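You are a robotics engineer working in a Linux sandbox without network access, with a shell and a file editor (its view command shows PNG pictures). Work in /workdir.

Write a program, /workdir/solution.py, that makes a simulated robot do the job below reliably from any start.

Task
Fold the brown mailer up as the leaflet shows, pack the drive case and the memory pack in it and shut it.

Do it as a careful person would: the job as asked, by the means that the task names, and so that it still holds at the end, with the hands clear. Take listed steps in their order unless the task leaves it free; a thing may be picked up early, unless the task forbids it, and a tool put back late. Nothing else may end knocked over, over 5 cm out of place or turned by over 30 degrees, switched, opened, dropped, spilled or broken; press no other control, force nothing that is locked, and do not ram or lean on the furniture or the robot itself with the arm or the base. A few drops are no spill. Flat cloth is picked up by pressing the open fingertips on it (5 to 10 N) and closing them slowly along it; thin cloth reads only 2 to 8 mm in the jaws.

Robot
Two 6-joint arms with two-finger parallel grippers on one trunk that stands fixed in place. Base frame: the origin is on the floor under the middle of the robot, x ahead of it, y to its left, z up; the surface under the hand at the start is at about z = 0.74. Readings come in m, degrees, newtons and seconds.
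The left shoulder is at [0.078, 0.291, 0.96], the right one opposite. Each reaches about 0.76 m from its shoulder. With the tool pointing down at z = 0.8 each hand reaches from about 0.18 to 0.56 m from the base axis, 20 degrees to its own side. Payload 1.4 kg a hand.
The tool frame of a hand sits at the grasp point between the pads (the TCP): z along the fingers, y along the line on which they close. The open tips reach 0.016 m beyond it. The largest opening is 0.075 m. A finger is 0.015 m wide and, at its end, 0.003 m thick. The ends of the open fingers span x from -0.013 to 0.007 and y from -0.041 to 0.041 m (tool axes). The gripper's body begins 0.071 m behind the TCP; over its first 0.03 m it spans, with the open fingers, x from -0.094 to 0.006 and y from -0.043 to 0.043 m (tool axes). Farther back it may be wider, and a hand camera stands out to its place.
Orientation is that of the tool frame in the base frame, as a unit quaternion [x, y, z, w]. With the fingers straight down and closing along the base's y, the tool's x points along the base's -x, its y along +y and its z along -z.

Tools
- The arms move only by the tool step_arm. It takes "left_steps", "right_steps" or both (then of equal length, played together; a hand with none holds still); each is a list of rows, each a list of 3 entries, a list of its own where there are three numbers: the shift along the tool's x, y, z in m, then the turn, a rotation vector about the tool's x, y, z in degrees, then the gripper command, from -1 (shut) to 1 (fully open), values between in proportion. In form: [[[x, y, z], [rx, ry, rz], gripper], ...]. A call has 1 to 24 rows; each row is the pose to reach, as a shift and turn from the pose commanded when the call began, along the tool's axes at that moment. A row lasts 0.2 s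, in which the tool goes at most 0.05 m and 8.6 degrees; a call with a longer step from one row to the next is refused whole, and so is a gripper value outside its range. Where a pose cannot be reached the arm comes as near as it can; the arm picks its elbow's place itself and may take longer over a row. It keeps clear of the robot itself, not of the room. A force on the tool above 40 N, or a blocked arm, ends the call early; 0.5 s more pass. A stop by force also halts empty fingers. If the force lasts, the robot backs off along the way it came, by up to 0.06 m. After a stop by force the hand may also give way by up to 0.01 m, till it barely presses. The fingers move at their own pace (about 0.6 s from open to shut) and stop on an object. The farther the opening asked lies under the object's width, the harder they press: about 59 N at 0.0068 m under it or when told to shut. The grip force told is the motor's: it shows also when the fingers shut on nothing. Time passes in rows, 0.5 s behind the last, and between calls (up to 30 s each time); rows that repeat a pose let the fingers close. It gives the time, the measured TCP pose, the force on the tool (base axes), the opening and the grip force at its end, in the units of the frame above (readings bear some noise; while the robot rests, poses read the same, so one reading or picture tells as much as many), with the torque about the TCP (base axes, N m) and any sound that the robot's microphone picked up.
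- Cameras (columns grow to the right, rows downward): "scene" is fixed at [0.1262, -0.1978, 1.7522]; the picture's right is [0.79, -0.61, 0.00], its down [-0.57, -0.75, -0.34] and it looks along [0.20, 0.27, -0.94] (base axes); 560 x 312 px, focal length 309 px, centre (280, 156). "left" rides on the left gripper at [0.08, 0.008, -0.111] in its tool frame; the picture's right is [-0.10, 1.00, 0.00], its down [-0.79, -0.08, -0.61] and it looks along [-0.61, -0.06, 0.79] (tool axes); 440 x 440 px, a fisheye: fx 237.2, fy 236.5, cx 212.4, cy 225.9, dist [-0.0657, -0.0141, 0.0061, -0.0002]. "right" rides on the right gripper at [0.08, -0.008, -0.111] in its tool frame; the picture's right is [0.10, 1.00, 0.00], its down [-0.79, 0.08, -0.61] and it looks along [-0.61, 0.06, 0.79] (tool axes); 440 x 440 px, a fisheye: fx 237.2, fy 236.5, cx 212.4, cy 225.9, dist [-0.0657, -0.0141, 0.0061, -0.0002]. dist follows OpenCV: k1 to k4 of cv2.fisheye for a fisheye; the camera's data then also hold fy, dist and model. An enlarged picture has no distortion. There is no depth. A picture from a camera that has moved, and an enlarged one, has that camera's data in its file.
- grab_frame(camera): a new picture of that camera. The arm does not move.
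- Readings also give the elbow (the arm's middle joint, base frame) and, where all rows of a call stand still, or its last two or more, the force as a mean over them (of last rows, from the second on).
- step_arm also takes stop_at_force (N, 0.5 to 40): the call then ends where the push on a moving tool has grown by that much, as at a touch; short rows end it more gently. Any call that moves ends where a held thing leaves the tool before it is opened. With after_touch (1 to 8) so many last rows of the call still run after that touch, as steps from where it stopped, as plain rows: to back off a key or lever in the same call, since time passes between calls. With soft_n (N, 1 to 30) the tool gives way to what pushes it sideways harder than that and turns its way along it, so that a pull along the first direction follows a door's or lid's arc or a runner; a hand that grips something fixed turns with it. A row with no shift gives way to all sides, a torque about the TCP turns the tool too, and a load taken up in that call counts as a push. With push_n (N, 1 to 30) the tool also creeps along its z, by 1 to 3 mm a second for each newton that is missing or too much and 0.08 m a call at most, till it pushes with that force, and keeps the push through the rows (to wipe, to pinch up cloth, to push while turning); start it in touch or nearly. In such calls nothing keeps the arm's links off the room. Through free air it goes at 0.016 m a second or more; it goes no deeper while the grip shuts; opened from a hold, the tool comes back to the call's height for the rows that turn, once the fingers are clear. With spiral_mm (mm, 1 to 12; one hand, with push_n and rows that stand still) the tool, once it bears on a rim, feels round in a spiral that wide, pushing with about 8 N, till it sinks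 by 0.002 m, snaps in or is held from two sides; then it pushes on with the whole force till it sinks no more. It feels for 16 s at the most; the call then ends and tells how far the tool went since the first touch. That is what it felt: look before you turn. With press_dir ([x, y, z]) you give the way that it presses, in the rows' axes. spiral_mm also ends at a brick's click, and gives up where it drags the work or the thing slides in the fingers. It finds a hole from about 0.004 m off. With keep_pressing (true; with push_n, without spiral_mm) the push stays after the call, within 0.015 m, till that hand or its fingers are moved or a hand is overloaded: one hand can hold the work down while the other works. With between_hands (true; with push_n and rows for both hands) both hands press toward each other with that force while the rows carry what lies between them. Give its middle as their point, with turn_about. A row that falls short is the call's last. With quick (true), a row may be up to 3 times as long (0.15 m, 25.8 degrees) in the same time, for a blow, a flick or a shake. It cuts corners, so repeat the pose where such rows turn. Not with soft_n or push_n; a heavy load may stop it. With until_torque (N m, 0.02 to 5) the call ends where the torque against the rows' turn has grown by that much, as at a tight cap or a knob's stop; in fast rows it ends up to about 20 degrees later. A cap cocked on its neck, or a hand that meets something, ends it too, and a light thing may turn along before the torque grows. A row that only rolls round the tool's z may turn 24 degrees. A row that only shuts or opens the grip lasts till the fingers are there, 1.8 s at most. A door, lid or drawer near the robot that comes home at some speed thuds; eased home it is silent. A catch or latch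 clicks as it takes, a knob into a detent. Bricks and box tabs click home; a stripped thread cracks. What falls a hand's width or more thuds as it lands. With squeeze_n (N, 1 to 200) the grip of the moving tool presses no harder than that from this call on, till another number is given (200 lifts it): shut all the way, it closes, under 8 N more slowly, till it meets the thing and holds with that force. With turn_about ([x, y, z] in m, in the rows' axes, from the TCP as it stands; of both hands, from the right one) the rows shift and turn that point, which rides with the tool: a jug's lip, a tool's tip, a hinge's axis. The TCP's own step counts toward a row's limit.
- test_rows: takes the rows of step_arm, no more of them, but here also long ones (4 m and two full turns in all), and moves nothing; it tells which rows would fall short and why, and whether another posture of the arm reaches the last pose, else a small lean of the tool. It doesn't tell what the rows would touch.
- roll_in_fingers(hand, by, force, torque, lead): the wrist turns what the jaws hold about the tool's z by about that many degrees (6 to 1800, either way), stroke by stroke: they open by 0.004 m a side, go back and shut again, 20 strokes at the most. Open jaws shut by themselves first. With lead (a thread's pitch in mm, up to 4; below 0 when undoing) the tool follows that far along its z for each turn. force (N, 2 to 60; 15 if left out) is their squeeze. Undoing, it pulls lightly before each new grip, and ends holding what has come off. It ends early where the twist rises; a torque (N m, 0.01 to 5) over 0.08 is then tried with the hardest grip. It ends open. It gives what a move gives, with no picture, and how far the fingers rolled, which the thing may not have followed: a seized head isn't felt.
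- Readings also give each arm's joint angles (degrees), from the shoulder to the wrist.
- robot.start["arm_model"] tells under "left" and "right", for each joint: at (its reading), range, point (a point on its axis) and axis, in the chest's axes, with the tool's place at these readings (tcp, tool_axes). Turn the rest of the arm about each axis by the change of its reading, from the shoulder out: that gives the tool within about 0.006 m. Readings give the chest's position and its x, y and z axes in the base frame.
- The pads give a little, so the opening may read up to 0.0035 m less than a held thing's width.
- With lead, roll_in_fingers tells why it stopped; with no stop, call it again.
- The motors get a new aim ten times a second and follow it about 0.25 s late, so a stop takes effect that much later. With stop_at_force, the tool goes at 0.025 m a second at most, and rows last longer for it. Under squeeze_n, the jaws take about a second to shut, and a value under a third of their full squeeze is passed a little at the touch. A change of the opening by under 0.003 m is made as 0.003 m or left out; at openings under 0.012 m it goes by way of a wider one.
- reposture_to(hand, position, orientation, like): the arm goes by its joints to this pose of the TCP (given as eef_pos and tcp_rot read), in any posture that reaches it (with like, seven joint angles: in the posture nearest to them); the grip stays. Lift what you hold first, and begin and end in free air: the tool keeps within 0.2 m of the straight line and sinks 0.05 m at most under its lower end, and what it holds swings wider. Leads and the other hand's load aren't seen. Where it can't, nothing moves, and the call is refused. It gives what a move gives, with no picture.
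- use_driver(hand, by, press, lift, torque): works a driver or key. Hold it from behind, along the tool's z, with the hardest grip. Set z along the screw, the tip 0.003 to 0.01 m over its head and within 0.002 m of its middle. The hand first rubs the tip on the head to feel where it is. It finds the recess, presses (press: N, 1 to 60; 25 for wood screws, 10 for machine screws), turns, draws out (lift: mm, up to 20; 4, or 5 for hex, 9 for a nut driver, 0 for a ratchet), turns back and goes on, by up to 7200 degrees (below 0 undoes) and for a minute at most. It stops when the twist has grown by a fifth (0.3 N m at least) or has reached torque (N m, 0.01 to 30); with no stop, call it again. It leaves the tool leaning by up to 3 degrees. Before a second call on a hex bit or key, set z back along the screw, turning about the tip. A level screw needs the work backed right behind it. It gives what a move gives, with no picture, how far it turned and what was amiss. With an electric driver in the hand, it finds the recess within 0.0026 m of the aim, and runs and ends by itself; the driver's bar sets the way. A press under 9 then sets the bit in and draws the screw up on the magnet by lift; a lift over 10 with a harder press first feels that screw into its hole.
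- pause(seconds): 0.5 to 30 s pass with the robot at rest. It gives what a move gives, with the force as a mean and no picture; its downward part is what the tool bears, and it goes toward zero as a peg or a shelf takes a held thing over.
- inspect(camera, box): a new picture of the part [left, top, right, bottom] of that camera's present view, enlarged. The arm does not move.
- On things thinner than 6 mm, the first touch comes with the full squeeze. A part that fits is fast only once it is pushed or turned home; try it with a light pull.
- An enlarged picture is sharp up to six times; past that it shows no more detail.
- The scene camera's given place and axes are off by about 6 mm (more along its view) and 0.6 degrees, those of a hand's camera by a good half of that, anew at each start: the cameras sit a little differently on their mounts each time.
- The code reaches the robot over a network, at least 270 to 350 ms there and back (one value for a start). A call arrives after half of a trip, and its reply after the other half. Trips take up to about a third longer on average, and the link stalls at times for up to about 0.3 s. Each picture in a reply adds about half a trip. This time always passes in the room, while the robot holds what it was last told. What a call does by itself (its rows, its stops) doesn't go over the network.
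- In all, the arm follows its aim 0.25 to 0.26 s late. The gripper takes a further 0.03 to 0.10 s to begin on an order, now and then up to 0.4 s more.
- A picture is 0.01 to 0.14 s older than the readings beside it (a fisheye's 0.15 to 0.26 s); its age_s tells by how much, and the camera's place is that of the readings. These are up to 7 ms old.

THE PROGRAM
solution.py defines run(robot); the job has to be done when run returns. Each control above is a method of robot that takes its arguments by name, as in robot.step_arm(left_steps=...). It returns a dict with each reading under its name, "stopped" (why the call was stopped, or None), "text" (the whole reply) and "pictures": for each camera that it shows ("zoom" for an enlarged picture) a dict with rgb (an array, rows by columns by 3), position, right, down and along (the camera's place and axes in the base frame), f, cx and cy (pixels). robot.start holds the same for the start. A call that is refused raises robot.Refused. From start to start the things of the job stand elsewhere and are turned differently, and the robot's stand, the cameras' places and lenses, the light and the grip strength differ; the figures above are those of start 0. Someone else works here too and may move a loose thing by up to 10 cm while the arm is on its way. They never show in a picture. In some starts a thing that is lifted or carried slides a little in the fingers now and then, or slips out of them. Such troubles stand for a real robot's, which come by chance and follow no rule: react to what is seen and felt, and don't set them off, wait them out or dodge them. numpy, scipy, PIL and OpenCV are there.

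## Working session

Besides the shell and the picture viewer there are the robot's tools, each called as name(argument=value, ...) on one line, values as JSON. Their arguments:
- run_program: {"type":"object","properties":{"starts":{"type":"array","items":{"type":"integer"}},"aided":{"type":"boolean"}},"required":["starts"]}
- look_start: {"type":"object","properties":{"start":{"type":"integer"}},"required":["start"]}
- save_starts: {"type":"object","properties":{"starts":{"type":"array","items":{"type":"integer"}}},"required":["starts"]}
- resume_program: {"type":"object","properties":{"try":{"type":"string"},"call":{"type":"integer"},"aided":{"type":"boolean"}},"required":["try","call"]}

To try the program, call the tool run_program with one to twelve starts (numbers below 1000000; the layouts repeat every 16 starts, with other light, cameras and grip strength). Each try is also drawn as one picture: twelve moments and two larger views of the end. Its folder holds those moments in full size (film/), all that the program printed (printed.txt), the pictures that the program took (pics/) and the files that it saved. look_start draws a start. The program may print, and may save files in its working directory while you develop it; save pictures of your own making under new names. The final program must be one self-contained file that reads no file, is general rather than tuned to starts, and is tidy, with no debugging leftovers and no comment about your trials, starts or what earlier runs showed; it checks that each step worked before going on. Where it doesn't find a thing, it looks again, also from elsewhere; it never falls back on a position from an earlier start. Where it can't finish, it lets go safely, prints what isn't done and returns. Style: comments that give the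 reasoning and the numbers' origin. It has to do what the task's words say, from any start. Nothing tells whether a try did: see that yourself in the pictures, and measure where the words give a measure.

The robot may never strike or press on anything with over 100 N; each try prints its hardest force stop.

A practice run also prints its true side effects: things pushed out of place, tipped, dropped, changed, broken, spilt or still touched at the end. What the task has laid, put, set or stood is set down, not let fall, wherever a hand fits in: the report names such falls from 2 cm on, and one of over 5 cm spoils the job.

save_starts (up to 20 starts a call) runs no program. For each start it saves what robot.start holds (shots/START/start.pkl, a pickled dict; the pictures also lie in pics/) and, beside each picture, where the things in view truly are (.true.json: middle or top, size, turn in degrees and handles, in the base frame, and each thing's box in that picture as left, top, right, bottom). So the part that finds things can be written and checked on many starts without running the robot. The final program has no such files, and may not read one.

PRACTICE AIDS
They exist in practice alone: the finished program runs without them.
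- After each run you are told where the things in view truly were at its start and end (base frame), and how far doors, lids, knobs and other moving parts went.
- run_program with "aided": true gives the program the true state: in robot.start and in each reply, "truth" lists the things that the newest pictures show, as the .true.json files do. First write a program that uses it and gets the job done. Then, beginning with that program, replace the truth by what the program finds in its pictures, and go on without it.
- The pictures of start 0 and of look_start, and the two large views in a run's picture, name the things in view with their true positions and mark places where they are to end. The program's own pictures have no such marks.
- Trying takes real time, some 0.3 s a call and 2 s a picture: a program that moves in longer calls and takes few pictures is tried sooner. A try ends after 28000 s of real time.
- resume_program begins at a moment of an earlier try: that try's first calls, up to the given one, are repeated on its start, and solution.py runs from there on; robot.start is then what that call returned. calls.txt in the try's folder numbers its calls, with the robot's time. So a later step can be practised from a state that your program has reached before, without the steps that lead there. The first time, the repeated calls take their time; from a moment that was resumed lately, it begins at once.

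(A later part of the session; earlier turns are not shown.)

```bash
cd /workdir/dev; cat src/40_mailer.py src/50_rig.py src/55_free.py src/60_calib.py src/70_fold.py
```

```text
# ------------------------------------------------------------------ the mailer

# The mailer's frame lies under the middle of its floor: x toward the lid, y to the left, z up.
# Sizes were measured on rectified pictures of the flat blank.
THICK = 2.8


def mirrored(half):
    return half + [(x, -y) for x, y in reversed(half)]


def make_panels():
    """name: (parent, a point of the crease, the crease's axis, outline in the flat blank)."""
    ear = [(57.3, 90), (57.3, 135.8), (61.2, 139.8), (97, 139.8), (111.2, 114.8), (112.7, 90)]
    panels = {
        "floor": (None, None, None, mirrored([(-54, 93), (54, 93)])),
        "front": ("floor", (-54, 0), Y, mirrored(
            [(-104, 1), (-105.5, 5.5), (-109.5, 9.5), (-115, 11), (-115, 90.2), (-54, 90.2)])),
        "back": ("floor", (54, 0), -Y, mirrored([(54, 90.2), (115.2, 90.2)])),
        "lid": ("back", (115.2, 0), -Y, mirrored([(115.2, 82.3), (219.5, 82.3)])),
        "flap": ("lid", (219.5, 0), -Y, mirrored(
            [(219.5, 77.3), (252, 77.3), (260, 75.7), (267.6, 70.5), (272, 63.3), (273.7, 55.5)])),
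    }
    for s in (1, -1):
        for name, parent, y, outline in (
                ("front ear", "front", 90, [(-x, y) for x, y in reversed(ear)]),
                ("back ear", "back", 90, ear),
                ("outer", "floor", 93, [(-55.4, 93), (-55.4, 154.4), (55.4, 154.4), (55.4, 93)]),
                ("top", ("outer", s), 154.2, [(-51.3, 154.2), (-51, 161), (51, 161), (51.3, 154.2)]),
                ("inner", ("top", s), 161, [(-51, 161), (-48.2, 219.8), (48.2, 219.8), (51, 161)]),
                ("wing", "lid", 82, [(118, 82), (119, 90.5), (123, 99.6), (128.4, 107.4),
                                     (136.9, 116.1), (148.6, 125.4), (162, 133.7), (194.3, 133.7),
                                     (212.7, 82)])):
            panels[name, s] = (parent, (0, s * y), s * X, [(x, s * y) for x, y in outline[::s]])
    return panels


PANELS = make_panels()


class Mailer:
    """Where the mailer lies and how far each crease is folded (degrees; 90 in the shut box)."""

    def __init__(self, place):
        self.place = np.array(place, float)         # x, y, and the turn about z in degrees
        self.fold = {name: 0.0 for name in PANELS if name != "floor"}

    @property
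    def frame(self):
        return on_table(*self.place)

    def hand(self, side, at, heading, lean=0.0, toward=0.0, point=(0, 0, TIP), roll=0.0):
        """As hand(), in the mailer's frame and with the tool's `point` at `at`.

        The figures are those for the left side; on the right (side -1) all is mirrored.
        """
        T = pose(np.multiply(at, (1, side, 1)), rot(-Y, roll)) @ hand(0 * Z, side * heading, lean, side * toward)
        return self.frame @ T @ pose(TIP * Z - np.multiply(point, (1, side, 1)))

    def panel_poses(self, changes=None, frame=None):
        """For each panel, the pose that takes points of the flat blank to where they are now."""
        fold = {**self.fold, **(changes or {})}
        poses = {"floor": self.frame if frame is None else frame}
        for name, (parent, at, axis, _) in PANELS.items():
            if parent:
                R, at = spin(axis * fold[name] * DEG), np.r_[at, THICK / 2]
                poses[name] = poses[parent] @ pose(at - R @ at, R)
        return poses

    def points(self):
        """Points all over the card as it stands."""
        return np.concatenate([apply(T, SHEETS[name]) for name, T in self.panel_poses().items()])


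def sheet_points(outline, step=7.0):
    corners = np.float32(outline)
    filling = [p for p in grid(*zip(corners.min(0), corners.max(0)), step=step)
               if cv2.pointPolygonTest(corners, tuple(map(float, p)), False) > 0]
    P = np.array([*filling, *along_edges([outline + outline[:1]], step)[0]])
    return np.c_[P, np.full(len(P), THICK / 2)]


SHEETS = {name: sheet_points(panel[3]) for name, panel in PANELS.items()}


def rim_samples(step=4.0):
    """Points on the flat blank's rim, the way the rim runs there, and its outward normal."""
    solids = [np.float32(p[3]) for p in PANELS.values()]
    points, ways = along_edges([p[3] + p[3][:1] for p in PANELS.values()], step)
    out = np.c_[-ways[:, 1], ways[:, 0]]
    free = [all(cv2.pointPolygonTest(s, tuple(p + n * d), False) < 0 for s in solids for d in (1, 4))
            for p, n in zip(points, out)]
    return tuple(np.c_[a[free], np.zeros(sum(free))] for a in (points, ways, out))


RIM = rim_samples()
POSE_STEPS = np.r_[[1e-2] * 3, [1e-4] * 3]


def rim_targets(view, camera, reach):
    """Rim points of the flat blank, seen from `camera` in its frame, and the edges found."""
    P, way, out = RIM
    turned_away = ((camera[:3, 3] - P) * out).sum(1) < 0    # then the upper corner is the outline
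    P = P + np.outer(turned_away * THICK, Z)
    uv, n = view.across(P, way, out, camera)
    shift, found = card_edges(view, uv, n, reach)
    return P[found], n[found], ((uv * n).sum(1) + shift)[found]


def camera_from_blank(view, camera, reaches=(24, 16, 10, 6, 4, 3, 3)):
    """The camera's pose in the flat blank's frame, its information matrix, and the fit's count."""
    info, count = np.zeros((6, 6)), 0
    for reach in reaches:
        P, n, target = rim_targets(view, camera, reach)
        if len(P) < 30:
            return camera, info, 0
        x, info, r = solve_robust(
            lambda x: (view.project(P, camera @ twist(x)) * n).sum(1) - target, np.zeros(6),
            POSE_STEPS, (np.zeros(6), np.r_[[8] * 3, [4 * DEG] * 3]), max(0.5, reach / 6), 3)
        camera, count = camera @ twist(x), int((np.abs(r) < 0.7).sum())
    return camera, info, count


def finger_outline():
    """Points on the outline of the open fingers, as the hand's own camera sees it (tool frame)."""
    lines = (((6.1, 2.45, 13), (6.1, 6.35, -9), 6, Y), ((6.1, 8.65, -16), (6.1, 20.8, -45), 6, Y),
             ((-13.1, 0, 9), (-35.9, 0, -25), 10, -Y), ((6.1, 0.8, 15.5), (6.1, 1.2, 15.5), 3, Z))
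    rows = [(p * (1, s, 1), unit(np.subtract(b, a)) * (1, s, 1), out * (1, s, 1))
            for s in (1, -1) for a, b, n, out in lines for p in np.linspace(a, b, n) + 38.1 * Y]
    return tuple(np.array(column) for column in zip(*rows))


def seat_from_fingers(arm, views):
    """The camera's seat error from pictures of the wide open fingers, with its information."""
    P, way, out = finger_outline()
    x, prior = np.zeros(6), (np.zeros(6), Arm.SPREAD[Arm.SEAT])
    for reach in (12, 6, 3, 2, 2):
        uv, n = views[0].across(P, way, out, arm.mount @ twist(x))
        shifts = np.ma.array([np.ma.array(shift, mask=~found) for shift, found in
                              (finger_edges(view, uv, n, reach) for view in views)])
        shift = np.ma.median(shifts, 0)
        ok, target = ~np.ma.getmaskarray(shift), (uv * n).sum(1) + shift.filled(0)
        x, info, _ = solve_robust(
            lambda x: ((views[0].project(P, arm.mount @ twist(x)) * n).sum(1) - target)[ok],
            x, POSE_STEPS, prior, max(0.4, reach / 6))
    return x, info


def whitener(info, floor):
    """Matrix that scales a 6-vector by its uncertainty: that of `info`, plus `floor`."""
    cover = np.linalg.inv(info + np.diag(1e-4 / floor ** 2)) + np.diag(floor ** 2)
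    return np.linalg.cholesky(np.linalg.inv(cover)).T


def fit_arms(arms, sights, seats, place, place_spread):
    """Fit both arms' errors and the blank's place to sights of the flat blank.

    A sight is (arm, motor angles, ways, camera pose in the blank's frame, information).
    """
    size = len(Arm.USUAL)
    floor = np.r_[[.3] * 3, [.06 * DEG] * 3]        # what the model of the arm leaves unexplained
    rows = [(arm, q, way, arm.weight_torques(q), inv(camera), whitener(info, floor))
            for arm, q, way, camera, info in sights]

    def residual(x):
        errors = {arm: x[3 + i * size:3 + (i + 1) * size] for i, arm in enumerate(arms)}
        to_blank, r = inv(on_table(*x[:3])), []
        for arm, q, way, torque, from_seen, white in rows:
            e = errors[arm]
            D = from_seen @ to_blank @ arm.true_pose(q, way, e, torque) @ arm.camera_seat(e)
            r.append(white @ gap(np.eye(4), D))
        for arm, (seat, info) in seats.items():
            r.append(whitener(info, floor / 3) @ (errors[arm][Arm.SEAT] - seat))
        return np.concatenate(r) / 3        # so that the robust fit lets go from 3 sigma on

    spread = np.r_[place_spread, np.tile(Arm.SPREAD, len(arms))]
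    prior = np.r_[place, np.tile(Arm.USUAL, len(arms))], 3 * spread
    x = np.concatenate([place] + [arm.error for arm in arms])
    for scale in (30, 4, 1):
        x, _, r = solve_robust(lambda x: residual(x) / scale, x, spread / 100,
                               (prior[0], prior[1] * scale), 1, 1 if scale > 1 else 2)
    for i, arm in enumerate(arms):
        arm.error = x[3 + i * size:3 + (i + 1) * size]
    return x[:3], 3 * r


def place_flat(views, place, reaches=(14, 8, 4, 3)):
    """The flat blank's place from calibrated views, and how many rim points bear it out."""
    place = np.array(place, float)
    for reach in reaches:
        seen = [(v, *rim_targets(v, inv(on_table(*place)) @ v.camera, reach)) for v in views]
        place, _, r = solve_robust(
            lambda x: np.concatenate([(v.project(apply(on_table(*x), P)) * n).sum(1) - target
                                      for v, P, n, target in seen]),
            place, np.full(3, 1e-2), (place, np.array([20, 20, 10.])), max(0.7, reach / 5), 3)
    return place, int((np.abs(r) < 1.5).sum())


# ------------------------------------------------------------------ moving

DOWN = np.diag([-1.0, 1.0, -1.0])       # fingers straight down, camera toward the robot
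NO_LOAD = np.zeros(3)


def stroke(A, B, speed, turn=6.0):
    """Poses on the straight way from A to B, `speed` mm or `turn` degrees from row to row."""
    mm, deg = apart(A, B)
    n = max(1, int(np.ceil(max(mm / speed, deg / turn))))
    return [blend(A, B, (i + 1) / n) for i in range(n)]


class Rig:
    """Both arms, moved by true poses, and the cameras."""
    clicks, slipped = 0, False

    def __init__(self, robot):
        self.robot = robot
        self.left, self.right = self.arms = [Arm(n, robot.start) for n in ("left", "right")]
        self.reply = robot.start

    def send(self, commands, **options):
        """Play motor commands, {arm: [(angles, grip), ...]}; the shorter list waits at its end.

        Returns whether they were played to the end.
        """
        todo, length = dict(commands), max(map(len, commands.values()))
        done = 0
        while done < length:
            rows, origins, counts = self.rows(todo, done, length)
            self.take(self.robot.step_arm(**options, **{
                arm.name + "_steps": [[(D[:3, 3] / 1000).tolist(), (rotvec(D[:3, :3]) / DEG).tolist(), grip]
                                      for D, grip in ((inv(origins[arm]) @ T, g) for T, _, g in part)]
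                for arm, part in rows.items()}))
            for arm, part in rows.items():
                arm.sent = arm.ideal_angles(*part[-1][:2], -0.2)[0]
            why = self.reply["stopped"] or ""
            if not why and "out of reach" not in self.reply["text"]:
                done = counts[-1]
                continue
            why = why or re.search(".*out of reach.*", self.reply["text"])[0]
            print("stopped:", why)
            for arm in self.arms:       # a stop makes the measured poses the commanded ones
                todo.setdefault(arm, [(arm.sent, arm.grip)])
                arm.sent = arm.q.copy()
            if "left the tool" not in why:
                for arm in self.arms:
                    arm.aim, arm.goal, arm.load = arm.q.copy(), arm.true_pose(), NO_LOAD
                raise Failed(why)
            # Card that only brushed both open fingers counts as a held thing: just go on.
            done = ([done] + counts)[int(re.search(r"row (\d+)", why)[1]) - 1]
            self.slipped = True
        return True

    @staticmethod
    def rows(commands, first, length):
        """Up to 24 rows within the limits of 50 mm and 8.6 degrees, from command `first` on.

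        Also returns the poses they begin from and, for each row, how many commands it completes.
        """
        origins = {arm: arm.chain(arm.sent)[0] for arm in commands}
        rows, counts, last = {arm: [] for arm in commands}, [], dict(origins)
        for i in range(first, min(length, first + 24)):
            now = {arm: c[min(i, len(c) - 1)] for arm, c in commands.items()}
            ends = {arm: arm.chain(q)[0] for arm, (q, _) in now.items()}
            n = max(len(stroke(last[arm], ends[arm], 48, 8.3)) for arm in now)
            for arm, (q, grip) in now.items():
                rows[arm] += [(blend(last[arm], ends[arm], (k + 1) / n), q, float(grip)) for k in range(n)]
            counts, last = counts + [i] * (n - 1) + [i + 1], ends
        return {arm: part[:24] for arm, part in rows.items()}, origins, counts[:24]

    def take(self, reply):
        self.reply = reply
        heard = re.search(r"heard: .*", reply["text"])
        if heard:
            print(heard[0])
            self.clicks += heard[0].count("click")
        for arm in self.arms:
            arm.read(reply)

    def move(self, paths, **options):
        """Take each arm through its waypoints: poses, or (pose, load) or (pose, load, grip)."""
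        commands, before = {}, {arm: dict(vars(arm)) for arm in paths}
        for arm, path in paths.items():
            commands[arm] = []
            for point in path:
                T, load, arm.grip = (*point, arm.grip)[:3] if isinstance(point, tuple) \
                    else (point, NO_LOAD, arm.grip)
                q, miss = arm.command_for(T, load)
                if miss > 5:
                    for other, state in before.items():
                        vars(other).update(state)
                    raise Failed(f"the {arm.name} hand does not reach {T[:3, 3].round()}")
                commands[arm].append((np.clip(q, arm.low, arm.high), arm.grip))
        return self.send(commands, **options)

    def settle(self, *arms, within=0.8):
        """In free air: nudge the joints that stuck short of their aim."""
        for _ in range(3):
            commands = {}
            for arm in arms:
                if np.linalg.norm(arm.tip_error()) > within:
                    short = arm.aim - arm.q
                    way = np.where(np.abs(short) > 0.05 * DEG, np.sign(short), 0)
                    q = np.where(way == 0, arm.sent, np.where(
                        way == arm.way, arm.sent + short, arm.aim + 0.8 * arm.FRICTION * way))
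                    arm.way = np.where(way == 0, arm.way, way)
                    arm.aim = arm.angles_for(arm.goal, arm.aim)[0]
                    commands[arm] = [(q, arm.grip)]
            if not commands:
                return
            self.send(commands)

    def swing(self, arm, T, speed=35):
        """Poses from the arm's present goal to T: the tips go straight, the joints turn evenly."""
        goal = arm.angles_for(T, arm.aim)[0]
        ends = [apply(P, TIP * Z) for P in (arm.goal, T)]

        def at(f):
            R = arm.true_pose(arm.aim + (goal - arm.aim) * f)[:3, :3]
            return pose(ends[0] + (ends[1] - ends[0]) * f - TIP * R[:, 2], R)

        way = [at(f) for f in np.linspace(0, 1, 9)]
        n = max(1, int(np.ceil(8 * max(max(mm / speed, deg / 7.5)
                                       for mm, deg in map(apart, way, way[1:])))))
        return [at((i + 1) / n) for i in range(n - 1)] + [T]

    def look(self, arm):
        """A picture from a hand's camera, with the calibrated pose of that camera."""
        self.seen = self.robot.grab_frame(camera=arm.name)
        view = View(self.seen["pictures"][arm.name])
        view.q = arm.ideal_angles(view.camera @ inv(arm.mount), arm.q, -0.2)[0]
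        view.way = np.tanh((arm.sent - view.q) / 0.002)
        view.camera = arm.true_pose(view.q, view.way) @ arm.camera_seat()
        return view




# ------------------------------------------------------------------ free air

# The hand's shape in the tool frame, from its stated sizes and its own camera's pictures.
# A finger is a blade: straight on the camera's side, sloping to the motor on the other.
FINGER = np.array([(x, y, z) for z in (16, 8, 0, -10, -20, -30, -40, -50, -60, -70)
                   for x, in grid((np.interp(z, (-50, -28, 16), (-94, -48, -5)), 6.5), step=14)
                   for y in (0, np.interp(z, (-62, -45, -16, 16), (30, 21, 8.7, 2.4)))])
HOUSING = np.concatenate([grid((-94, 6), (-48, 48), (-105, -71), step=20),
                          grid((-78, -10), (-34, 34), (-160, -125), step=24),
                          grid((10, 50), (-8, 8), (-135, -118), step=20),
                          grid((70, 100), (-24, 24), (-138, -102), step=18)])
# Spheres (middle, radius) that the robot keeps clear of its own stand, as test_rows tells.
GUARDED = np.array([(86, 7, -121, 33), (30, 0, -128, 30), (-34, 0, -60, 85), (-35, 0, -155, 57),
                    (0, -32, 0, 35), (0, 32, 0, 35)], float)


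def hand_points(T, opening):
    finger = FINGER + opening / 2 * Y
    return apply(T, np.concatenate([finger, finger * (1, -1, 1), HOUSING]))


def forearm_points(arm, q):
    """Points along the middle of the forearm and the wrist, which are 38 mm thick about it."""
    T, joints, _ = arm.chain(q + arm.bend(q, arm.way, arm.error))
    line = apply(arm.foot(arm.error), [*joints[2:5], apply(T, (-44, 0, -150))])
    return along_edges([line], 25)[0]


def gap_to_stand(T):
    P = apply(T, GUARDED[:, :3])
    a, b = P[:, 0] - 146, np.abs(P[:, 2] - 824) - 26
    inside = np.minimum(np.maximum(a, b), 0)
    return (np.hypot(np.maximum(a, 0), np.maximum(b, 0)) + inside - GUARDED[:, 3]).min()


def free_way(rig, arm, T, things, held=np.empty((0, 3)), wanted=22.0):
    """Poses that take the arm to T, `wanted` mm clear of the points `things` and of the robot.

    Near an end that is itself closer, the way only must not get any closer than that.
    """
    other = rig.arms[arm is rig.left]
    opening = max(arm.opening, 37.5 * (arm.grip + 1))
    solids = ((cKDTree(things), 0), (cKDTree(hand_points(other.goal, other.opening)), 12),
              (cKDTree(forearm_points(other, other.aim)), 45))

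    def gaps(P, q):
        hand, links = np.r_[hand_points(P, opening), apply(P, held)], forearm_points(arm, q)
        near = [min(tree.query(hand, distance_upper_bound=110)[0].min(),
                    tree.query(links, distance_upper_bound=150)[0].min() - 38) - radius
                for tree, radius in solids]
        return np.array([*near, gap_to_stand(P), hand[:, 2].min() - TABLE])

    ends = gaps(arm.goal, arm.aim), gaps(T, arm.angles_for(T, arm.aim)[0])
    needed, best = np.minimum(*ends) - 4, (-np.inf, None)
    detours = [np.array([back, out * arm.side, up]) for up in (0, 45, 90, 150, 220)
               for out in (0, 70, 150) for back in (0, -70)]
    for detour in sorted(detours, key=np.linalg.norm):
        level = max(arm.goal[2, 3], T[2, 3])
        stops = [shifted(P, detour + (level - P[2, 3]) * Z) for P in (arm.goal, T)]
        stops = [T] if not detour.any() else stops + [T]
        way, start, q = [], arm.goal, arm.aim
        for stop in stops:
            leg, q = swing(arm, start, q, stop)
            way, start = way + leg, stop
        worst = -np.inf if any(miss > 2 for *_, miss in way) else np.inf
        tips = np.array([P[:3, 3] for P, *_ in way])
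        from_ends = np.linalg.norm(tips[:, None] - [arm.goal[:3, 3], T[:3, 3]], axis=2).min(1)
        for (P, q, _), mm in zip(way, from_ends):
            if worst < best[0]:
                break
            worst = min(worst, (gaps(P, q) - np.minimum(needed + 0.1 * mm, wanted)).min())
        if best[1] is None or worst > best[0] + 1.5 or worst >= 0:
            best = worst, way
        if worst >= 0:
            break
    print("      way", arm.name, len(best[1]), round(best[0], 1), detour) if best[0] < 0 else None
    return [P for P, *_ in best[1]]


def swing(arm, A, q, B, speed=24):
    """The way from pose A, at angles q, to pose B: the tips go straight, the joints turn evenly.

    Returns (pose, angles, miss) for each row, and the angles at B.
    """
    goal = arm.angles_for(B, q)[0]
    ends = [apply(P, TIP * Z) for P in (A, B)]

    def at(f):
        R = B[:3, :3] if f == 1 else arm.true_pose(q + (goal - q) * f)[:3, :3]
        return pose(ends[0] + (ends[1] - ends[0]) * f - TIP * R[:, 2], R)

    coarse = [at(f) for f in np.linspace(0, 1, 5)]
    n = 4 * max(max(mm / speed, deg / 7.5) for mm, deg in map(apart, coarse, coarse[1:]))
    rows = []
    for f in steps(0, 1, 1 / max(n, 1)):
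        rows.append((at(f), *arm.angles_for(at(f), q + (goal - q) * f)))
    return rows, goal
# ------------------------------------------------------------------ calibration

def hand(tip, heading, lean=0.0, toward=0.0):
    """Tool pose with the fingertips at `tip`.

    The camera looks toward `heading` (degrees about z); the fingers point down, and by `lean`
    degrees toward the direction `toward`.
    """
    R = rot(rot(Z, toward) @ -Y, lean) @ rot(Z, heading) @ DOWN
    return pose(np.asarray(tip, float) - TIP * R[:, 2], R)


def park(rig, *arms):
    rig.move({arm: rig.swing(arm, hand((280, 430 * arm.side, 960), 0)) for arm in arms})


def calibrate(rig, place):
    """Picture the flat blank from several postures of each arm and fit the arms' errors."""
    sights, seats = [], {}
    middle = apply(on_table(*place), (60, 0, 0))
    park(rig, *rig.arms)
    for arm in rig.arms:
        s, views = arm.side, []
        # (x, y from the blank's middle, height, heading, lean, toward), as for the left arm
        for dx, dy, z, heading, lean, toward in (
                (-90, 120, 130, -50, 0, 0), (-120, 20, 70, -10, 25, 0), (-60, 150, 60, -110, 35, -90),
                (20, 100, 90, -150, 10, -120), (-20, 30, 70, -70, 20, -30), (-130, -40, 70, 30, 30, -40),
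                (-80, 80, 100, 10, 20, -100)):
            T = hand(middle + (dx, s * dy, z), s * heading, lean, s * toward)
            if arm.angles_for(T, arm.aim)[1] > 1:
                print("skip", arm.name, dx, dy)
                continue
            rig.move({arm: rig.swing(arm, T) + [T]})
            view = rig.look(arm)
            guess = inv(on_table(*place)) @ view.camera
            tries = [(0, 0)] if views else [(0, 0), (4, 0), (-4, 0), (0, 4), (0, -4)]
            camera, info, count = max(
                (camera_from_blank(view, guess @ twist(np.array([0, 0, 0, a, b, 0]) * DEG))
                 for a, b in tries), key=lambda fit: fit[2])
            print(arm.name, count, gap(guess, camera)[:3])
            if count > 100:
                views.append(view)
                sights.append((arm, view.q, view.way, camera, info))
                if len(views) == 1:
                    place = fit_arms(rig.arms, sights, seats, place, np.array([8, 8, 1.]))[0]
        seats[arm] = seat_from_fingers(arm, views)
        park(rig, arm)
    place, r = fit_arms(rig.arms, sights, seats, place, np.array([8, 8, 1.]))
    print("calibration", place, r.reshape(-1, 6).std(0))
    for arm in rig.arms:
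        arm.goal = arm.true_pose(arm.aim)
    return place




# ------------------------------------------------------------------ ways of handling the card

OPEN, SHUT = 1.0, -1.0
PAD = np.array([0, 38.1, TIP])      # the end of a pad of the open hand


def come_down(rig, arm, T, force, grip, above=30):
    """Bring the fingertips down to T from above and press there."""
    arm.grip, over = grip, shifted(T, above * Z)
    rig.move({arm: rig.swing(arm, over) + [over] + stroke(over, T, 7) 
              + [(T, -f * force * Z) for f in (0.4, 0.8, 1)]})


def rise(rig, arm, by=40):
    rig.move({arm: [arm.goal] + stroke(arm.goal, shifted(arm.goal, by * Z), 20)})


def drag(rig, box, goal, spots):
    """Slide the blank to the place `goal` under a fingertip of each hand, set on `spots`."""
    move = np.r_[goal[:2] - box.place[:2], wrap(goal[2] - box.place[2])]
    n = int(max(np.linalg.norm(move[:2]) / 8, abs(move[2]) / 2.5)) + 1
    overs, paths = {}, {}
    for arm, spot in spots.items():
        tips = [apply(on_table(*(box.place + move * i / n)), np.r_[spot, THICK]) for i in range(n + 1)]
        poses = [hand(tip, -20 * arm.side, 20, -45 * arm.side) for tip in tips]
        over, arm.grip = shifted(poses[0], 30 * Z), SHUT
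        overs[arm] = rig.swing(arm, over)
        paths[arm] = stroke(over, poses[0], 7) + [(poses[0], -6 * Z)] * 2
        paths[arm] += [(T, 3 * unit(b - a + 1e-9) - 6 * Z) for T, a, b in zip(poses[1:], tips, tips[1:])]
        paths[arm] += [paths[arm][-1], (poses[-1], -3 * Z), poses[-1]] + stroke(poses[-1], shifted(poses[-1], 40 * Z), 20)
    rig.move(overs)
    rig.move(paths)
    box.place = np.array(goal, float)
```

```bash
cd /workdir/dev; cat src/75_job.py
```

```text
class Job:
    RIDGE = 160.0       # where a side's inner wall bends away from the outer one

    def __init__(self, rig, box):
        self.rig, self.box = rig, box
        self.arm = {1: rig.left, -1: rig.right}
        self.holder = self.in_hand = None

    def way(self, side, v):
        """A direction given in the mailer's frame for the left side, in the base frame."""
        return self.box.frame[:3, :3] @ np.multiply(v, (1, side, 1))

    def reach(self, side, T, grip=None):
        """The way to T through free air."""
        arm = self.arm[side]
        arm.grip = arm.grip if grip is None else grip
        return free_way(self.rig, arm, T, self.box.points())

    def go(self, side, T, grip=None):
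        self.rig.move({self.arm[side]: self.reach(side, T, grip)})

    def come_down(self, side, T, force, grip, above=30):
        """Bring the fingertips down to T from above and press there."""
        over = shifted(T, above * Z)
        self.rig.move({self.arm[side]: self.reach(side, over, grip) + [over] + stroke(over, T, 7)
                       + [(T, -f * Z) for f in steps(0, force, 6)]})

    def hold_floor(self, side, spot, heading, lean, toward, force):
        self.come_down(side, self.box.hand(side, (*spot, THICK), heading, lean, toward), force, SHUT)

    def force_on(self, arm, T, way, first, most, travel):
        """Press harder along `way` till the fingertips have got `travel` mm on; then ease off."""
        start, force = arm.tip(), first
        while force < most and (arm.tip() - start) @ way < travel:
            force += 1
            self.rig.move({arm: [(T, force * way)] * 2})
            note(self.rig,self.box,arm,f'{force} {(arm.tip() - start) @ way:.1f}')
        self.rig.move({arm: [(T, (force - 1) * way)]})
        return force - 1

    def took(self, side):
        """Note how the mailer sits in the hand that has just shut on it."""
        arm = self.arm[side]
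        arm.goal = arm.loaded_pose()
        self.holder, self.in_hand = arm, inv(arm.goal) @ self.box.frame

    def track(self):
        """The mailer's place goes with the hand that holds it."""
        if self.holder:
            T = self.holder.loaded_pose()
            F, grip = T @ self.in_hand, inv(self.in_hand)[:3, 3]
            yaw = np.arctan2(F[1, 0] - F[0, 1], F[0, 0] + F[1, 1]) / DEG
            self.box.place = np.r_[(T[:3, 3] - rot(Z, yaw) @ grip)[:2], yaw]

    def against(self, T, force):
        """The holding hand's waypoint that takes up a force of the other hand's tips at T."""
        arm, level = self.holder, force * (1, 1, 0)
        lever = (apply(T, TIP * Z) - apply(arm.goal, TIP * Z)) / 1000
        return arm.goal, np.r_[arm.load[2] * Z - 0.7 * level, -0.7 * cross(lever, level) * Z]

    def push(self, arm, path):
        """Move through (pose, force, grip) waypoints while the holding hand braces."""
        paths = {arm: path}
        if self.holder:
            paths[self.holder] = [self.against(T, force) for T, force, _ in path]
        self.rig.move(paths)
        self.track()

    def bend(self, arm, at, first, last, force, most, lead=20):
        """Push a panel round its crease; at(angle) gives the pose, the way to push and the grip.

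        The arm is as soft as the card, so the command stays just ahead of the angle that the
        hand has truly reached, and the force grows as long as the hand trails.
        Returns the angle reached and the force that took.
        """
        reached = aim = first
        for _ in range(int(abs(last - first) / lead) + 12):
            goal = min(last, max(aim, reached + lead))
            self.push(arm, [(T, force * way, grip) for T, way, grip in map(at, steps(aim, goal, 8))])
            aim, now = goal, arm.loaded_pose()
            tips = [apply(at(a)[0], TIP * Z) for a in (aim, aim - 10)]
            way = at(aim - 5)[1]
            lag = (tips[0] - apply(now, TIP * Z)) @ way
            reached = aim - 10 * lag / ((tips[0] - tips[1]) @ way)
            note(self.rig,self.box,arm,f'{aim:.0f} {reached:.0f} F{force:.1f}')
            if (aim == last and reached > last - 4) or (force >= most and (aim == last or aim - reached > lead)):
                break
            force = np.clip(force + min(0.25 * lag, 1.2), 1, most)
        return reached, force

    def open_side(self, side, push=7.0, top=90):
        """Bend a flat side's inner wall up by the friction of one pad on its edge."""
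        rig, arm, out = self.rig, self.arm[side], self.way(side, Y)

        def at(deg, extra=0.0):
            v, z = polar(59.8 + extra, deg)
            return self.box.hand(side, (0, self.RIDGE + v, z), 0, 5, -90, PAD)

        def load(deg, radial, lift):
            return self.way(side, rot(X, deg) @ (0, -radial, lift))

        self.come_down(side, at(0, 7), 2.5, OPEN)
        path = [(T, -2.5 * Z) for T in stroke(arm.goal, at(0), 3)]
        path += [(at(0), load(0, f, -2.5)) for f in steps(0, push, 1.5)]
        path += [(at(a), load(a, push, min(2, 0.5 + a / 15))) for a in steps(0, top, 5)]
        rig.move({arm: path})
        note(rig,self.box,arm,'top',PAD*(1,side,1))
        # Go back with the card as it springs, so that the pad does not slip off under load.
        back = top - 45
        path = [(at(a), load(a, push, 0)) for a in steps(top, back, 9)]
        path += [(at(back), load(back, f, 0)) for f in steps(push, 0, 2.5)]
        rig.move({arm: path + [at(back, e) for e in (8, 20, 35)]})

    def pinch_side(self, side, depth=32, lean=42):
        """Take a side's bent-up inner wall by its faces."""
        rig, arm, box = self.rig, self.arm[side], self.box
        bent = box.fold["top", side] + box.fold["inner", side]
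        v, z = polar(62 - depth, max(bent, 90 - lean))
        T = box.hand(side, (0, self.RIDGE + v, z + 1), 0, lean, -90)
        before = shifted(T, self.way(side, (0, *polar(depth + 15, bent))) + (polar(62 - depth, bent)[1] - z) * Z)
        arm.grip = grip_for(26)
        rig.move({arm: self.reach(side, before) + stroke(before, T, 10) + [(T, NO_LOAD, SHUT)] * 5})

    def tipped(self, corner, sideways, forward):
        """The motion that tips the lying mailer up about a corner: left side and lid go up."""
        M = self.box.frame
        R = rot(-Y, forward) @ rot(X, sideways)
        return M @ pose(corner - R @ corner, R) @ inv(M)

    def let_go(self, side, by=45):
        arm = self.arm[side]
        arm.grip = grip_for(24)
        self.rig.move({arm: [arm.goal] * 3 + stroke(arm.goal, arm.goal @ pose(-by * Z), 15)})

    def lid_finger(self, deg, r, hinge=54):
        """The right hand's shut fingers behind the lid, which stands at `deg` to the table."""
        u, z = polar(r, deg)
        du, dz = polar(7, deg - 90)
        toward, lean = np.interp(deg, (0, 100), (-75, -98)), np.interp(deg, (60, 110), (78, 60))
        return self.box.hand(-1, (hinge + u + du, 47, z + dz), toward + 90, lean, toward)

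    def dwell(self, seconds=6):
        self.rig.take(self.rig.robot.pause(seconds=seconds))

    def get_under_lid(self):
        rig, box, left, right = self.rig, self.box, self.rig.left, self.rig.right
        flat = left.goal
        high = self.tipped(np.array([-48, -220, 0]), 9.5, 15) @ flat
        rested = self.tipped(np.array([-115, 0, 0]), 0, 10) @ flat
        under = self.lid_finger(11, 289, -54)
        beside = shifted(under, self.way(-1, (0, 50, 0)))
        right.grip = SHUT
        rig.move({left: stroke(flat, high, 12), right: rig.swing(right, shifted(beside, self.way(-1, (0, 30, 50))))})
        peek(rig,box,'tilted') if 0 else print(tstr(rig.robot.grab_frame(camera='scene')))
        rig.move({right: stroke(right.goal, beside, 20) + stroke(beside, under, 12)})
        rig.move({left: stroke(high, rested, 8)})
        note(rig,box,right,'rested')
        self.let_go(1)
        rise(rig, left, 50)

    def crease_front(self, top=80):
        rig, box, left, right = self.rig, self.box, self.rig.left, self.rig.right
        self.hold_floor(1, (-80, 45), -88, 28, -55, 16)
        note(rig,box,left,'hold')
        def at(a):
            return self.lid_finger(a, 289, -54)
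        rig.move({right: [at(a) for a in steps(10, top, 4)]})
        self.dwell(4)
        note(rig,box,right,top)
        rig.move({right: [at(a) for a in steps(top, 12, 6)]})
        note(rig,box,right,'down')
        # The wall springs up under the finger, which goes with it and then off its edge.
        T = left.goal
        path = [(T, -f * Z) for f in (11, 7, 4)]
        for a in steps(0, 45, 7):
            u, z = polar(26, a)
            path.append((shifted(T, self.way(1, (26 - u, 0, z))), -3 * (1 - a / 45) * Z))
        rig.move({left: path + stroke(path[-1][0], shifted(path[-1][0], self.way(1, (10, 0, 50))), 15)})

    def crease_back(self, top=65):
        rig, box, left, right = self.rig, self.box, self.rig.left, self.rig.right
        self.hold_floor(1, (-10, 0), -90, 25, -80, 16)
        note(rig,box,left,'hold')
        rig.move({right: [self.lid_finger(a, 181) for a in steps(19, top, 4)]})
        self.dwell(3)
        note(rig,box,right,top)
        rig.move({right: [self.lid_finger(a, 181) for a in steps(top, top - 42, 6)]})
        rig.move({right: stroke(right.goal, shifted(right.goal, self.way(-1, (15, 75, 0))), 15)})

    def front_finger(self, deg, r=47):
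        """The left hand's shut fingers against the outside of the front wall."""
        u, z = polar(r, deg)
        du, dz = polar(3, deg - 90)
        return self.box.hand(1, (-54 - u - du, 55, z + dz), -90, 35, np.interp(deg, (50, 110), (-50, -85)))

    def overfold_front(self, extra):
        rig, box, left = self.rig, self.box, self.rig.left
        now, top = box.fold["front"], 138
        start = max(now - 24, 14)
        before = shifted(self.front_finger(start), self.way(1, (-22, 5, 0)))
        rig.move({left: self.reach(1, before, SHUT) + stroke(before, self.front_finger(start), 8)})
        def push(a, f):
            return self.front_finger(a), self.way(1, rot(Y, a) @ (0, 0, f))
        rig.move({left: [push(a, min(4.5, (a - now + 12) / 10)) for a in steps(start, top, 7)]
                  + [push(top, f) for f in (5.5, 6.5, 6.5)]})
        note(rig,box,left,top)
        force = self.force_on(left, *push(top, 1), 6.5, 18, extra * 47 * DEG)
        self.dwell(8)
        note(rig,box,left,top)
        rig.move({left: [push(top, f) for f in steps(force, 3, 3)] + [push(a, 0) for a in steps(top, 62, 10)]})

    def back_finger(self, deg):
        return self.lid_finger(deg, np.interp(deg, (90, 135), (181, 70)))

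    def overfold_back(self, extra):
        rig, box, right = self.rig, self.box, self.rig.right
        now, top = box.fold["back"], 138
        first = self.back_finger(now - 9)
        beside = shifted(first, self.way(-1, (0, 70, 0)))
        rig.move({right: self.reach(-1, beside, SHUT) + stroke(beside, first, 15)})
        def push(a, f):
            return self.back_finger(a), self.way(1, rot(-Y, a * 1.1) @ (0, 0, f))
        path = [push(a, np.interp(a, (now, 90, 135), (0, 1.3, 3.3)))
                for a in (*steps(now - 9, 90, 5), *steps(90, top, 3))]
        rig.move({right: path + [push(top, 4.5)] * 2})
        note(rig,box,right,top)
        force = self.force_on(right, *push(top, 1), 4.5, 14, extra * 70 * DEG)
        self.dwell(8)
        note(rig,box,right,top)
        rig.move({right: [push(top, f) for f in steps(force, 1, 3)] + [push(a, 0) for a in steps(top, 72, 5)]})
        rig.move({right: stroke(right.goal, shifted(right.goal, self.way(-1, (10, 110, 0))), 20)})

    def pinch_front(self, side, press=6.0):
        """Take the standing front wall from above; that holds the mailer and keeps the wall up."""
        rig, arm, box = self.rig, self.arm[side], self.box
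        T = box.hand(side, (-54.5, 57, 40), -90, 31, -90)
        over, arm.grip = T @ pose(-60 * Z), grip_for(56)
        rig.move({arm: self.reach(side, over) + [over] + stroke(over, T, 12) + [(T, NO_LOAD, SHUT)] * 6})
        box.fold["front"] = 90

    def press(self, side, force):
        arm = self.arm[side]
        self.rig.move({arm: [(arm.goal, -force * f * Z) for f in (0.5, 1)]})

    def carry(self, side, place):
        """Slide the mailer, held in one hand, to `place`."""
        rig, arm, box = self.rig, self.arm[side], self.box
        rig.move({arm: [F @ inv(self.in_hand) for F in stroke(box.frame, on_table(*place), 10, 3)]})
        self.track()

    def ear_finger(self, wall, side, deg, clear=0.0):
        """Shut fingers against the outside of an ear that is folded by `deg`."""
        ear, along = (wall + " ear", side), np.interp(deg, (85, 125), (126, 133))
        spot = (-82 if wall == "front" else 69, side * along, -4 - clear)
        at = apply(self.box.panel_poses({ear: deg}, np.eye(4))[ear], spot) * (1, side, 1)
        if wall == "front":
            return self.box.hand(side, at, -85, 46, -80)
        return self.box.hand(side, at, np.interp(deg, (0, 118, 146), (-12, 32, 46)), 50,
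                             np.interp(deg, (0, 118, 146), (-100, -56, -42)))

    def fold_ear(self, wall, side, top):
        rig, arm = self.rig, self.arm[side]
        now = self.box.fold[wall + " ear", side]
        first = self.ear_finger(wall, side, now, 14)
        before = shifted(first, self.way(side, (0, 45, 35)))
        arm.grip = SHUT
        rig.move({arm: self.reach(side, before) + stroke(before, first, 15)})
        def push(deg):
            T, ahead = (self.ear_finger(wall, side, deg, c) for c in (0, -1))
            return T, 1.6 * (ahead - T)[:3, 3]
        for aa in (steps(now, 45, 9), steps(45, 90, 9), steps(90, top, 9)):
            rig.move({arm: [push(a) for a in aa]})
            note(rig,self.box,arm,aa[-1])
        self.dwell(5)
        note(rig,self.box,arm,'dwelt')
        path = [self.ear_finger(wall, side, a) for a in steps(top, 75, 12)]
        rig.move({arm: path + stroke(path[-1], shifted(path[-1], self.way(side, (0, 65, 55))), 20)})

    def side_hand(self, side, v, z, opening, lean):
        """Fingers across a side wall, the end of the outer one's pad at (v, z)."""
        T = self.box.hand(side, (-22, v, z), 0, lean, -90, (0, opening / 2, TIP))
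        tip = apply(T, (0, side * opening / 2, TIP))
        R = rot(self.way(1, -Y), np.interp(v, (105, 145), (18, 0)))
        return pose(tip - R @ tip, R) @ T

    def side_rows(self, side, rows):
        """Waypoints from rows of (v, z, opening, lean, push along v, push along z)."""
        return [(self.side_hand(side, *row[:4]), self.way(side, (0, *row[4:])), grip_for(row[2]))
                for row in rows]

    def get_under_side(self, side):
        """Slide the shut fingers along the table till they are under the outer wall."""
        rig, arm = self.rig, self.arm[side]
        first = self.side_hand(side, 238, 6, 0, 50)
        over = shifted(first, 60 * Z)
        rig.move({arm: self.reach(side, over, SHUT) + stroke(over, first, 15) + self.side_rows(side, [
            (v, 6, 0, 50, np.interp(v, (150, 180), (-2, 0)), 0) for v in steps(238, 150, 11)])})

    def roll_side(self, side):
        rig, arm, box = self.rig, self.arm[side], self.box
        up = []
        for a in steps(8, 92, 7):
            (v, z), (dv, dz) = polar(53, a), polar(1, a + 90)
            up.append((93 + v - 4 * dv, 1.4 + z - 4 * dz, 0, 53, 2.5 * dv, 2.5 * dz))
        rig.move({arm: self.side_rows(side, up)})
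        self.dwell(3); peek(rig,box,'up',arm.name)

        def by_inner(v, z, opening, lean, *push):
            dv, dz = polar(opening, -lean)
            return (v + dv, z + dz, opening, lean, *push)

        rig.move({arm: self.side_rows(side, [
            by_inner(96, z, g, 55, -2, 1.3) for z, g in ((60, 6), (68, 14), (75, 20), (81, 25), (86, 29), (86, 29))])})
        note(rig,box,arm,'risen',(0,-side*arm.opening/2,TIP))
        over = []
        for a in steps(84, 215, 8):
            (v, z), lean = polar(23, a), np.interp(a, (140, 215), (55, 0))
            opening = 29 if a < 150 else (0.5 - v) / np.cos(lean * DEG)
            dv, dz = polar(np.interp(a, (84, 110), (3, 6.5)), a + 90)
            over.append(by_inner(93 + v, 62.6 + z, opening, lean, min(dv, -1), dz))
        for i in range(0,len(over),4):
            rig.move({arm: self.side_rows(side, over[i:i+4])}); note(rig,box,arm,i,(0,-side*arm.opening/2,TIP))
        deep = self.side_hand(side, 95, 17, 32, 0)
        rig.move({arm: [(T, NO_LOAD, grip_for(32)) for T in stroke(arm.goal, deep, 6)]})
        note(rig,box,arm,'deep',(0,side*arm.opening/2,TIP))
        rig.move({arm: [(self.side_hand(side, 95, 17, g, 0), NO_LOAD, SHUT) for g in (24, 15, 9, 9, 9)]})
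        note(rig,box,arm,f'shut {arm.opening}')
        return 7 < arm.opening < 10.5

    def follow(self, side):
        """Take the mailer's place from the hand that clamps one of its double walls."""
        box, T = self.box, self.arm[side].loaded_pose()
        across = T[:2, 1] * np.sign(T[:2, 1] @ box.frame[:2, 1])
        at = apply(T, (0, 0, -8))
        u = apply(inv(box.frame), at)[0]
        yaw = np.arctan2(-across[0], across[1]) / DEG
        box.place = np.r_[(at - rot(Z, yaw) @ (u, side * 89.8, 0))[:2], yaw]
        print('follow',box.place,u)

    def click_tabs(self, side):
        rig, arm, heard = self.rig, self.arm[side], self.rig.clicks

        def rocked(deg, torque, force):
            T = self.side_hand(side, 95 + 0.8 * deg, 17, 9 + 0.8 * deg, -deg)
            return T, np.r_[-force * Z, torque * side * self.way(1, X)]

        rig.move({arm: [rocked(0, 0, f) for f in (0, 0, 5, 10, 15, 20)]}, squeeze_n=18)
        for deg, torque in ((1, 0.5), (2, 0.9), (4, 1.0), (6, 1.0), (9, 1.0)):
            rig.move({arm: [rocked(deg, torque, 20)] * 2})
            note(rig,self.box,arm,deg)
            if rig.clicks > heard:
                break
        rig.move({arm: [rocked(0, torque * f, 20 * f) for f in (0.7, 0.4, 0, 0)]})
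        rig.move({arm: [arm.goal] * 2}, squeeze_n=200)
        return rig.clicks > heard

    def nudge_lid(self, side):
        """Push the lid upright by a wing, so that the back wall stands as steep as it can."""
        rig, arm = self.rig, self.arm[side]
        beside, behind, ahead = (self.box.hand(side, (u, v, 122), 0, 55, -90)
                                 for u, v in ((105, 165), (105, 108), (48, 108)))
        arm.grip = SHUT
        rig.move({arm: self.reach(side, beside) + stroke(beside, behind, 20) + stroke(behind, ahead, 8)
                  + stroke(ahead, blend(ahead, behind, 0.6), 6) + stroke(blend(ahead, behind, 0.6), beside, 20)})

    def seat_ridge(self, side):
        """Let go of a clicked side and press on its ridge, which takes the tabs all the way in."""
        rig, arm = self.rig, self.arm[side]
        T = self.side_hand(side, 89.5, 64, 0, 0)
        over = shifted(T, 24 * Z)
        rig.move({arm: [(arm.goal, NO_LOAD, grip_for(26))] * 3 + stroke(arm.goal, over, 18)
                  + [(over, NO_LOAD, SHUT)] * 3 + stroke(over, T, 6)
                  + [(T, -f * Z) for f in (4, 8, 12, 16, 16, 16, 10, 4, 0)] + stroke(T, over, 12)})


def grip_for(opening):
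    return opening / 37.5 - 1
```

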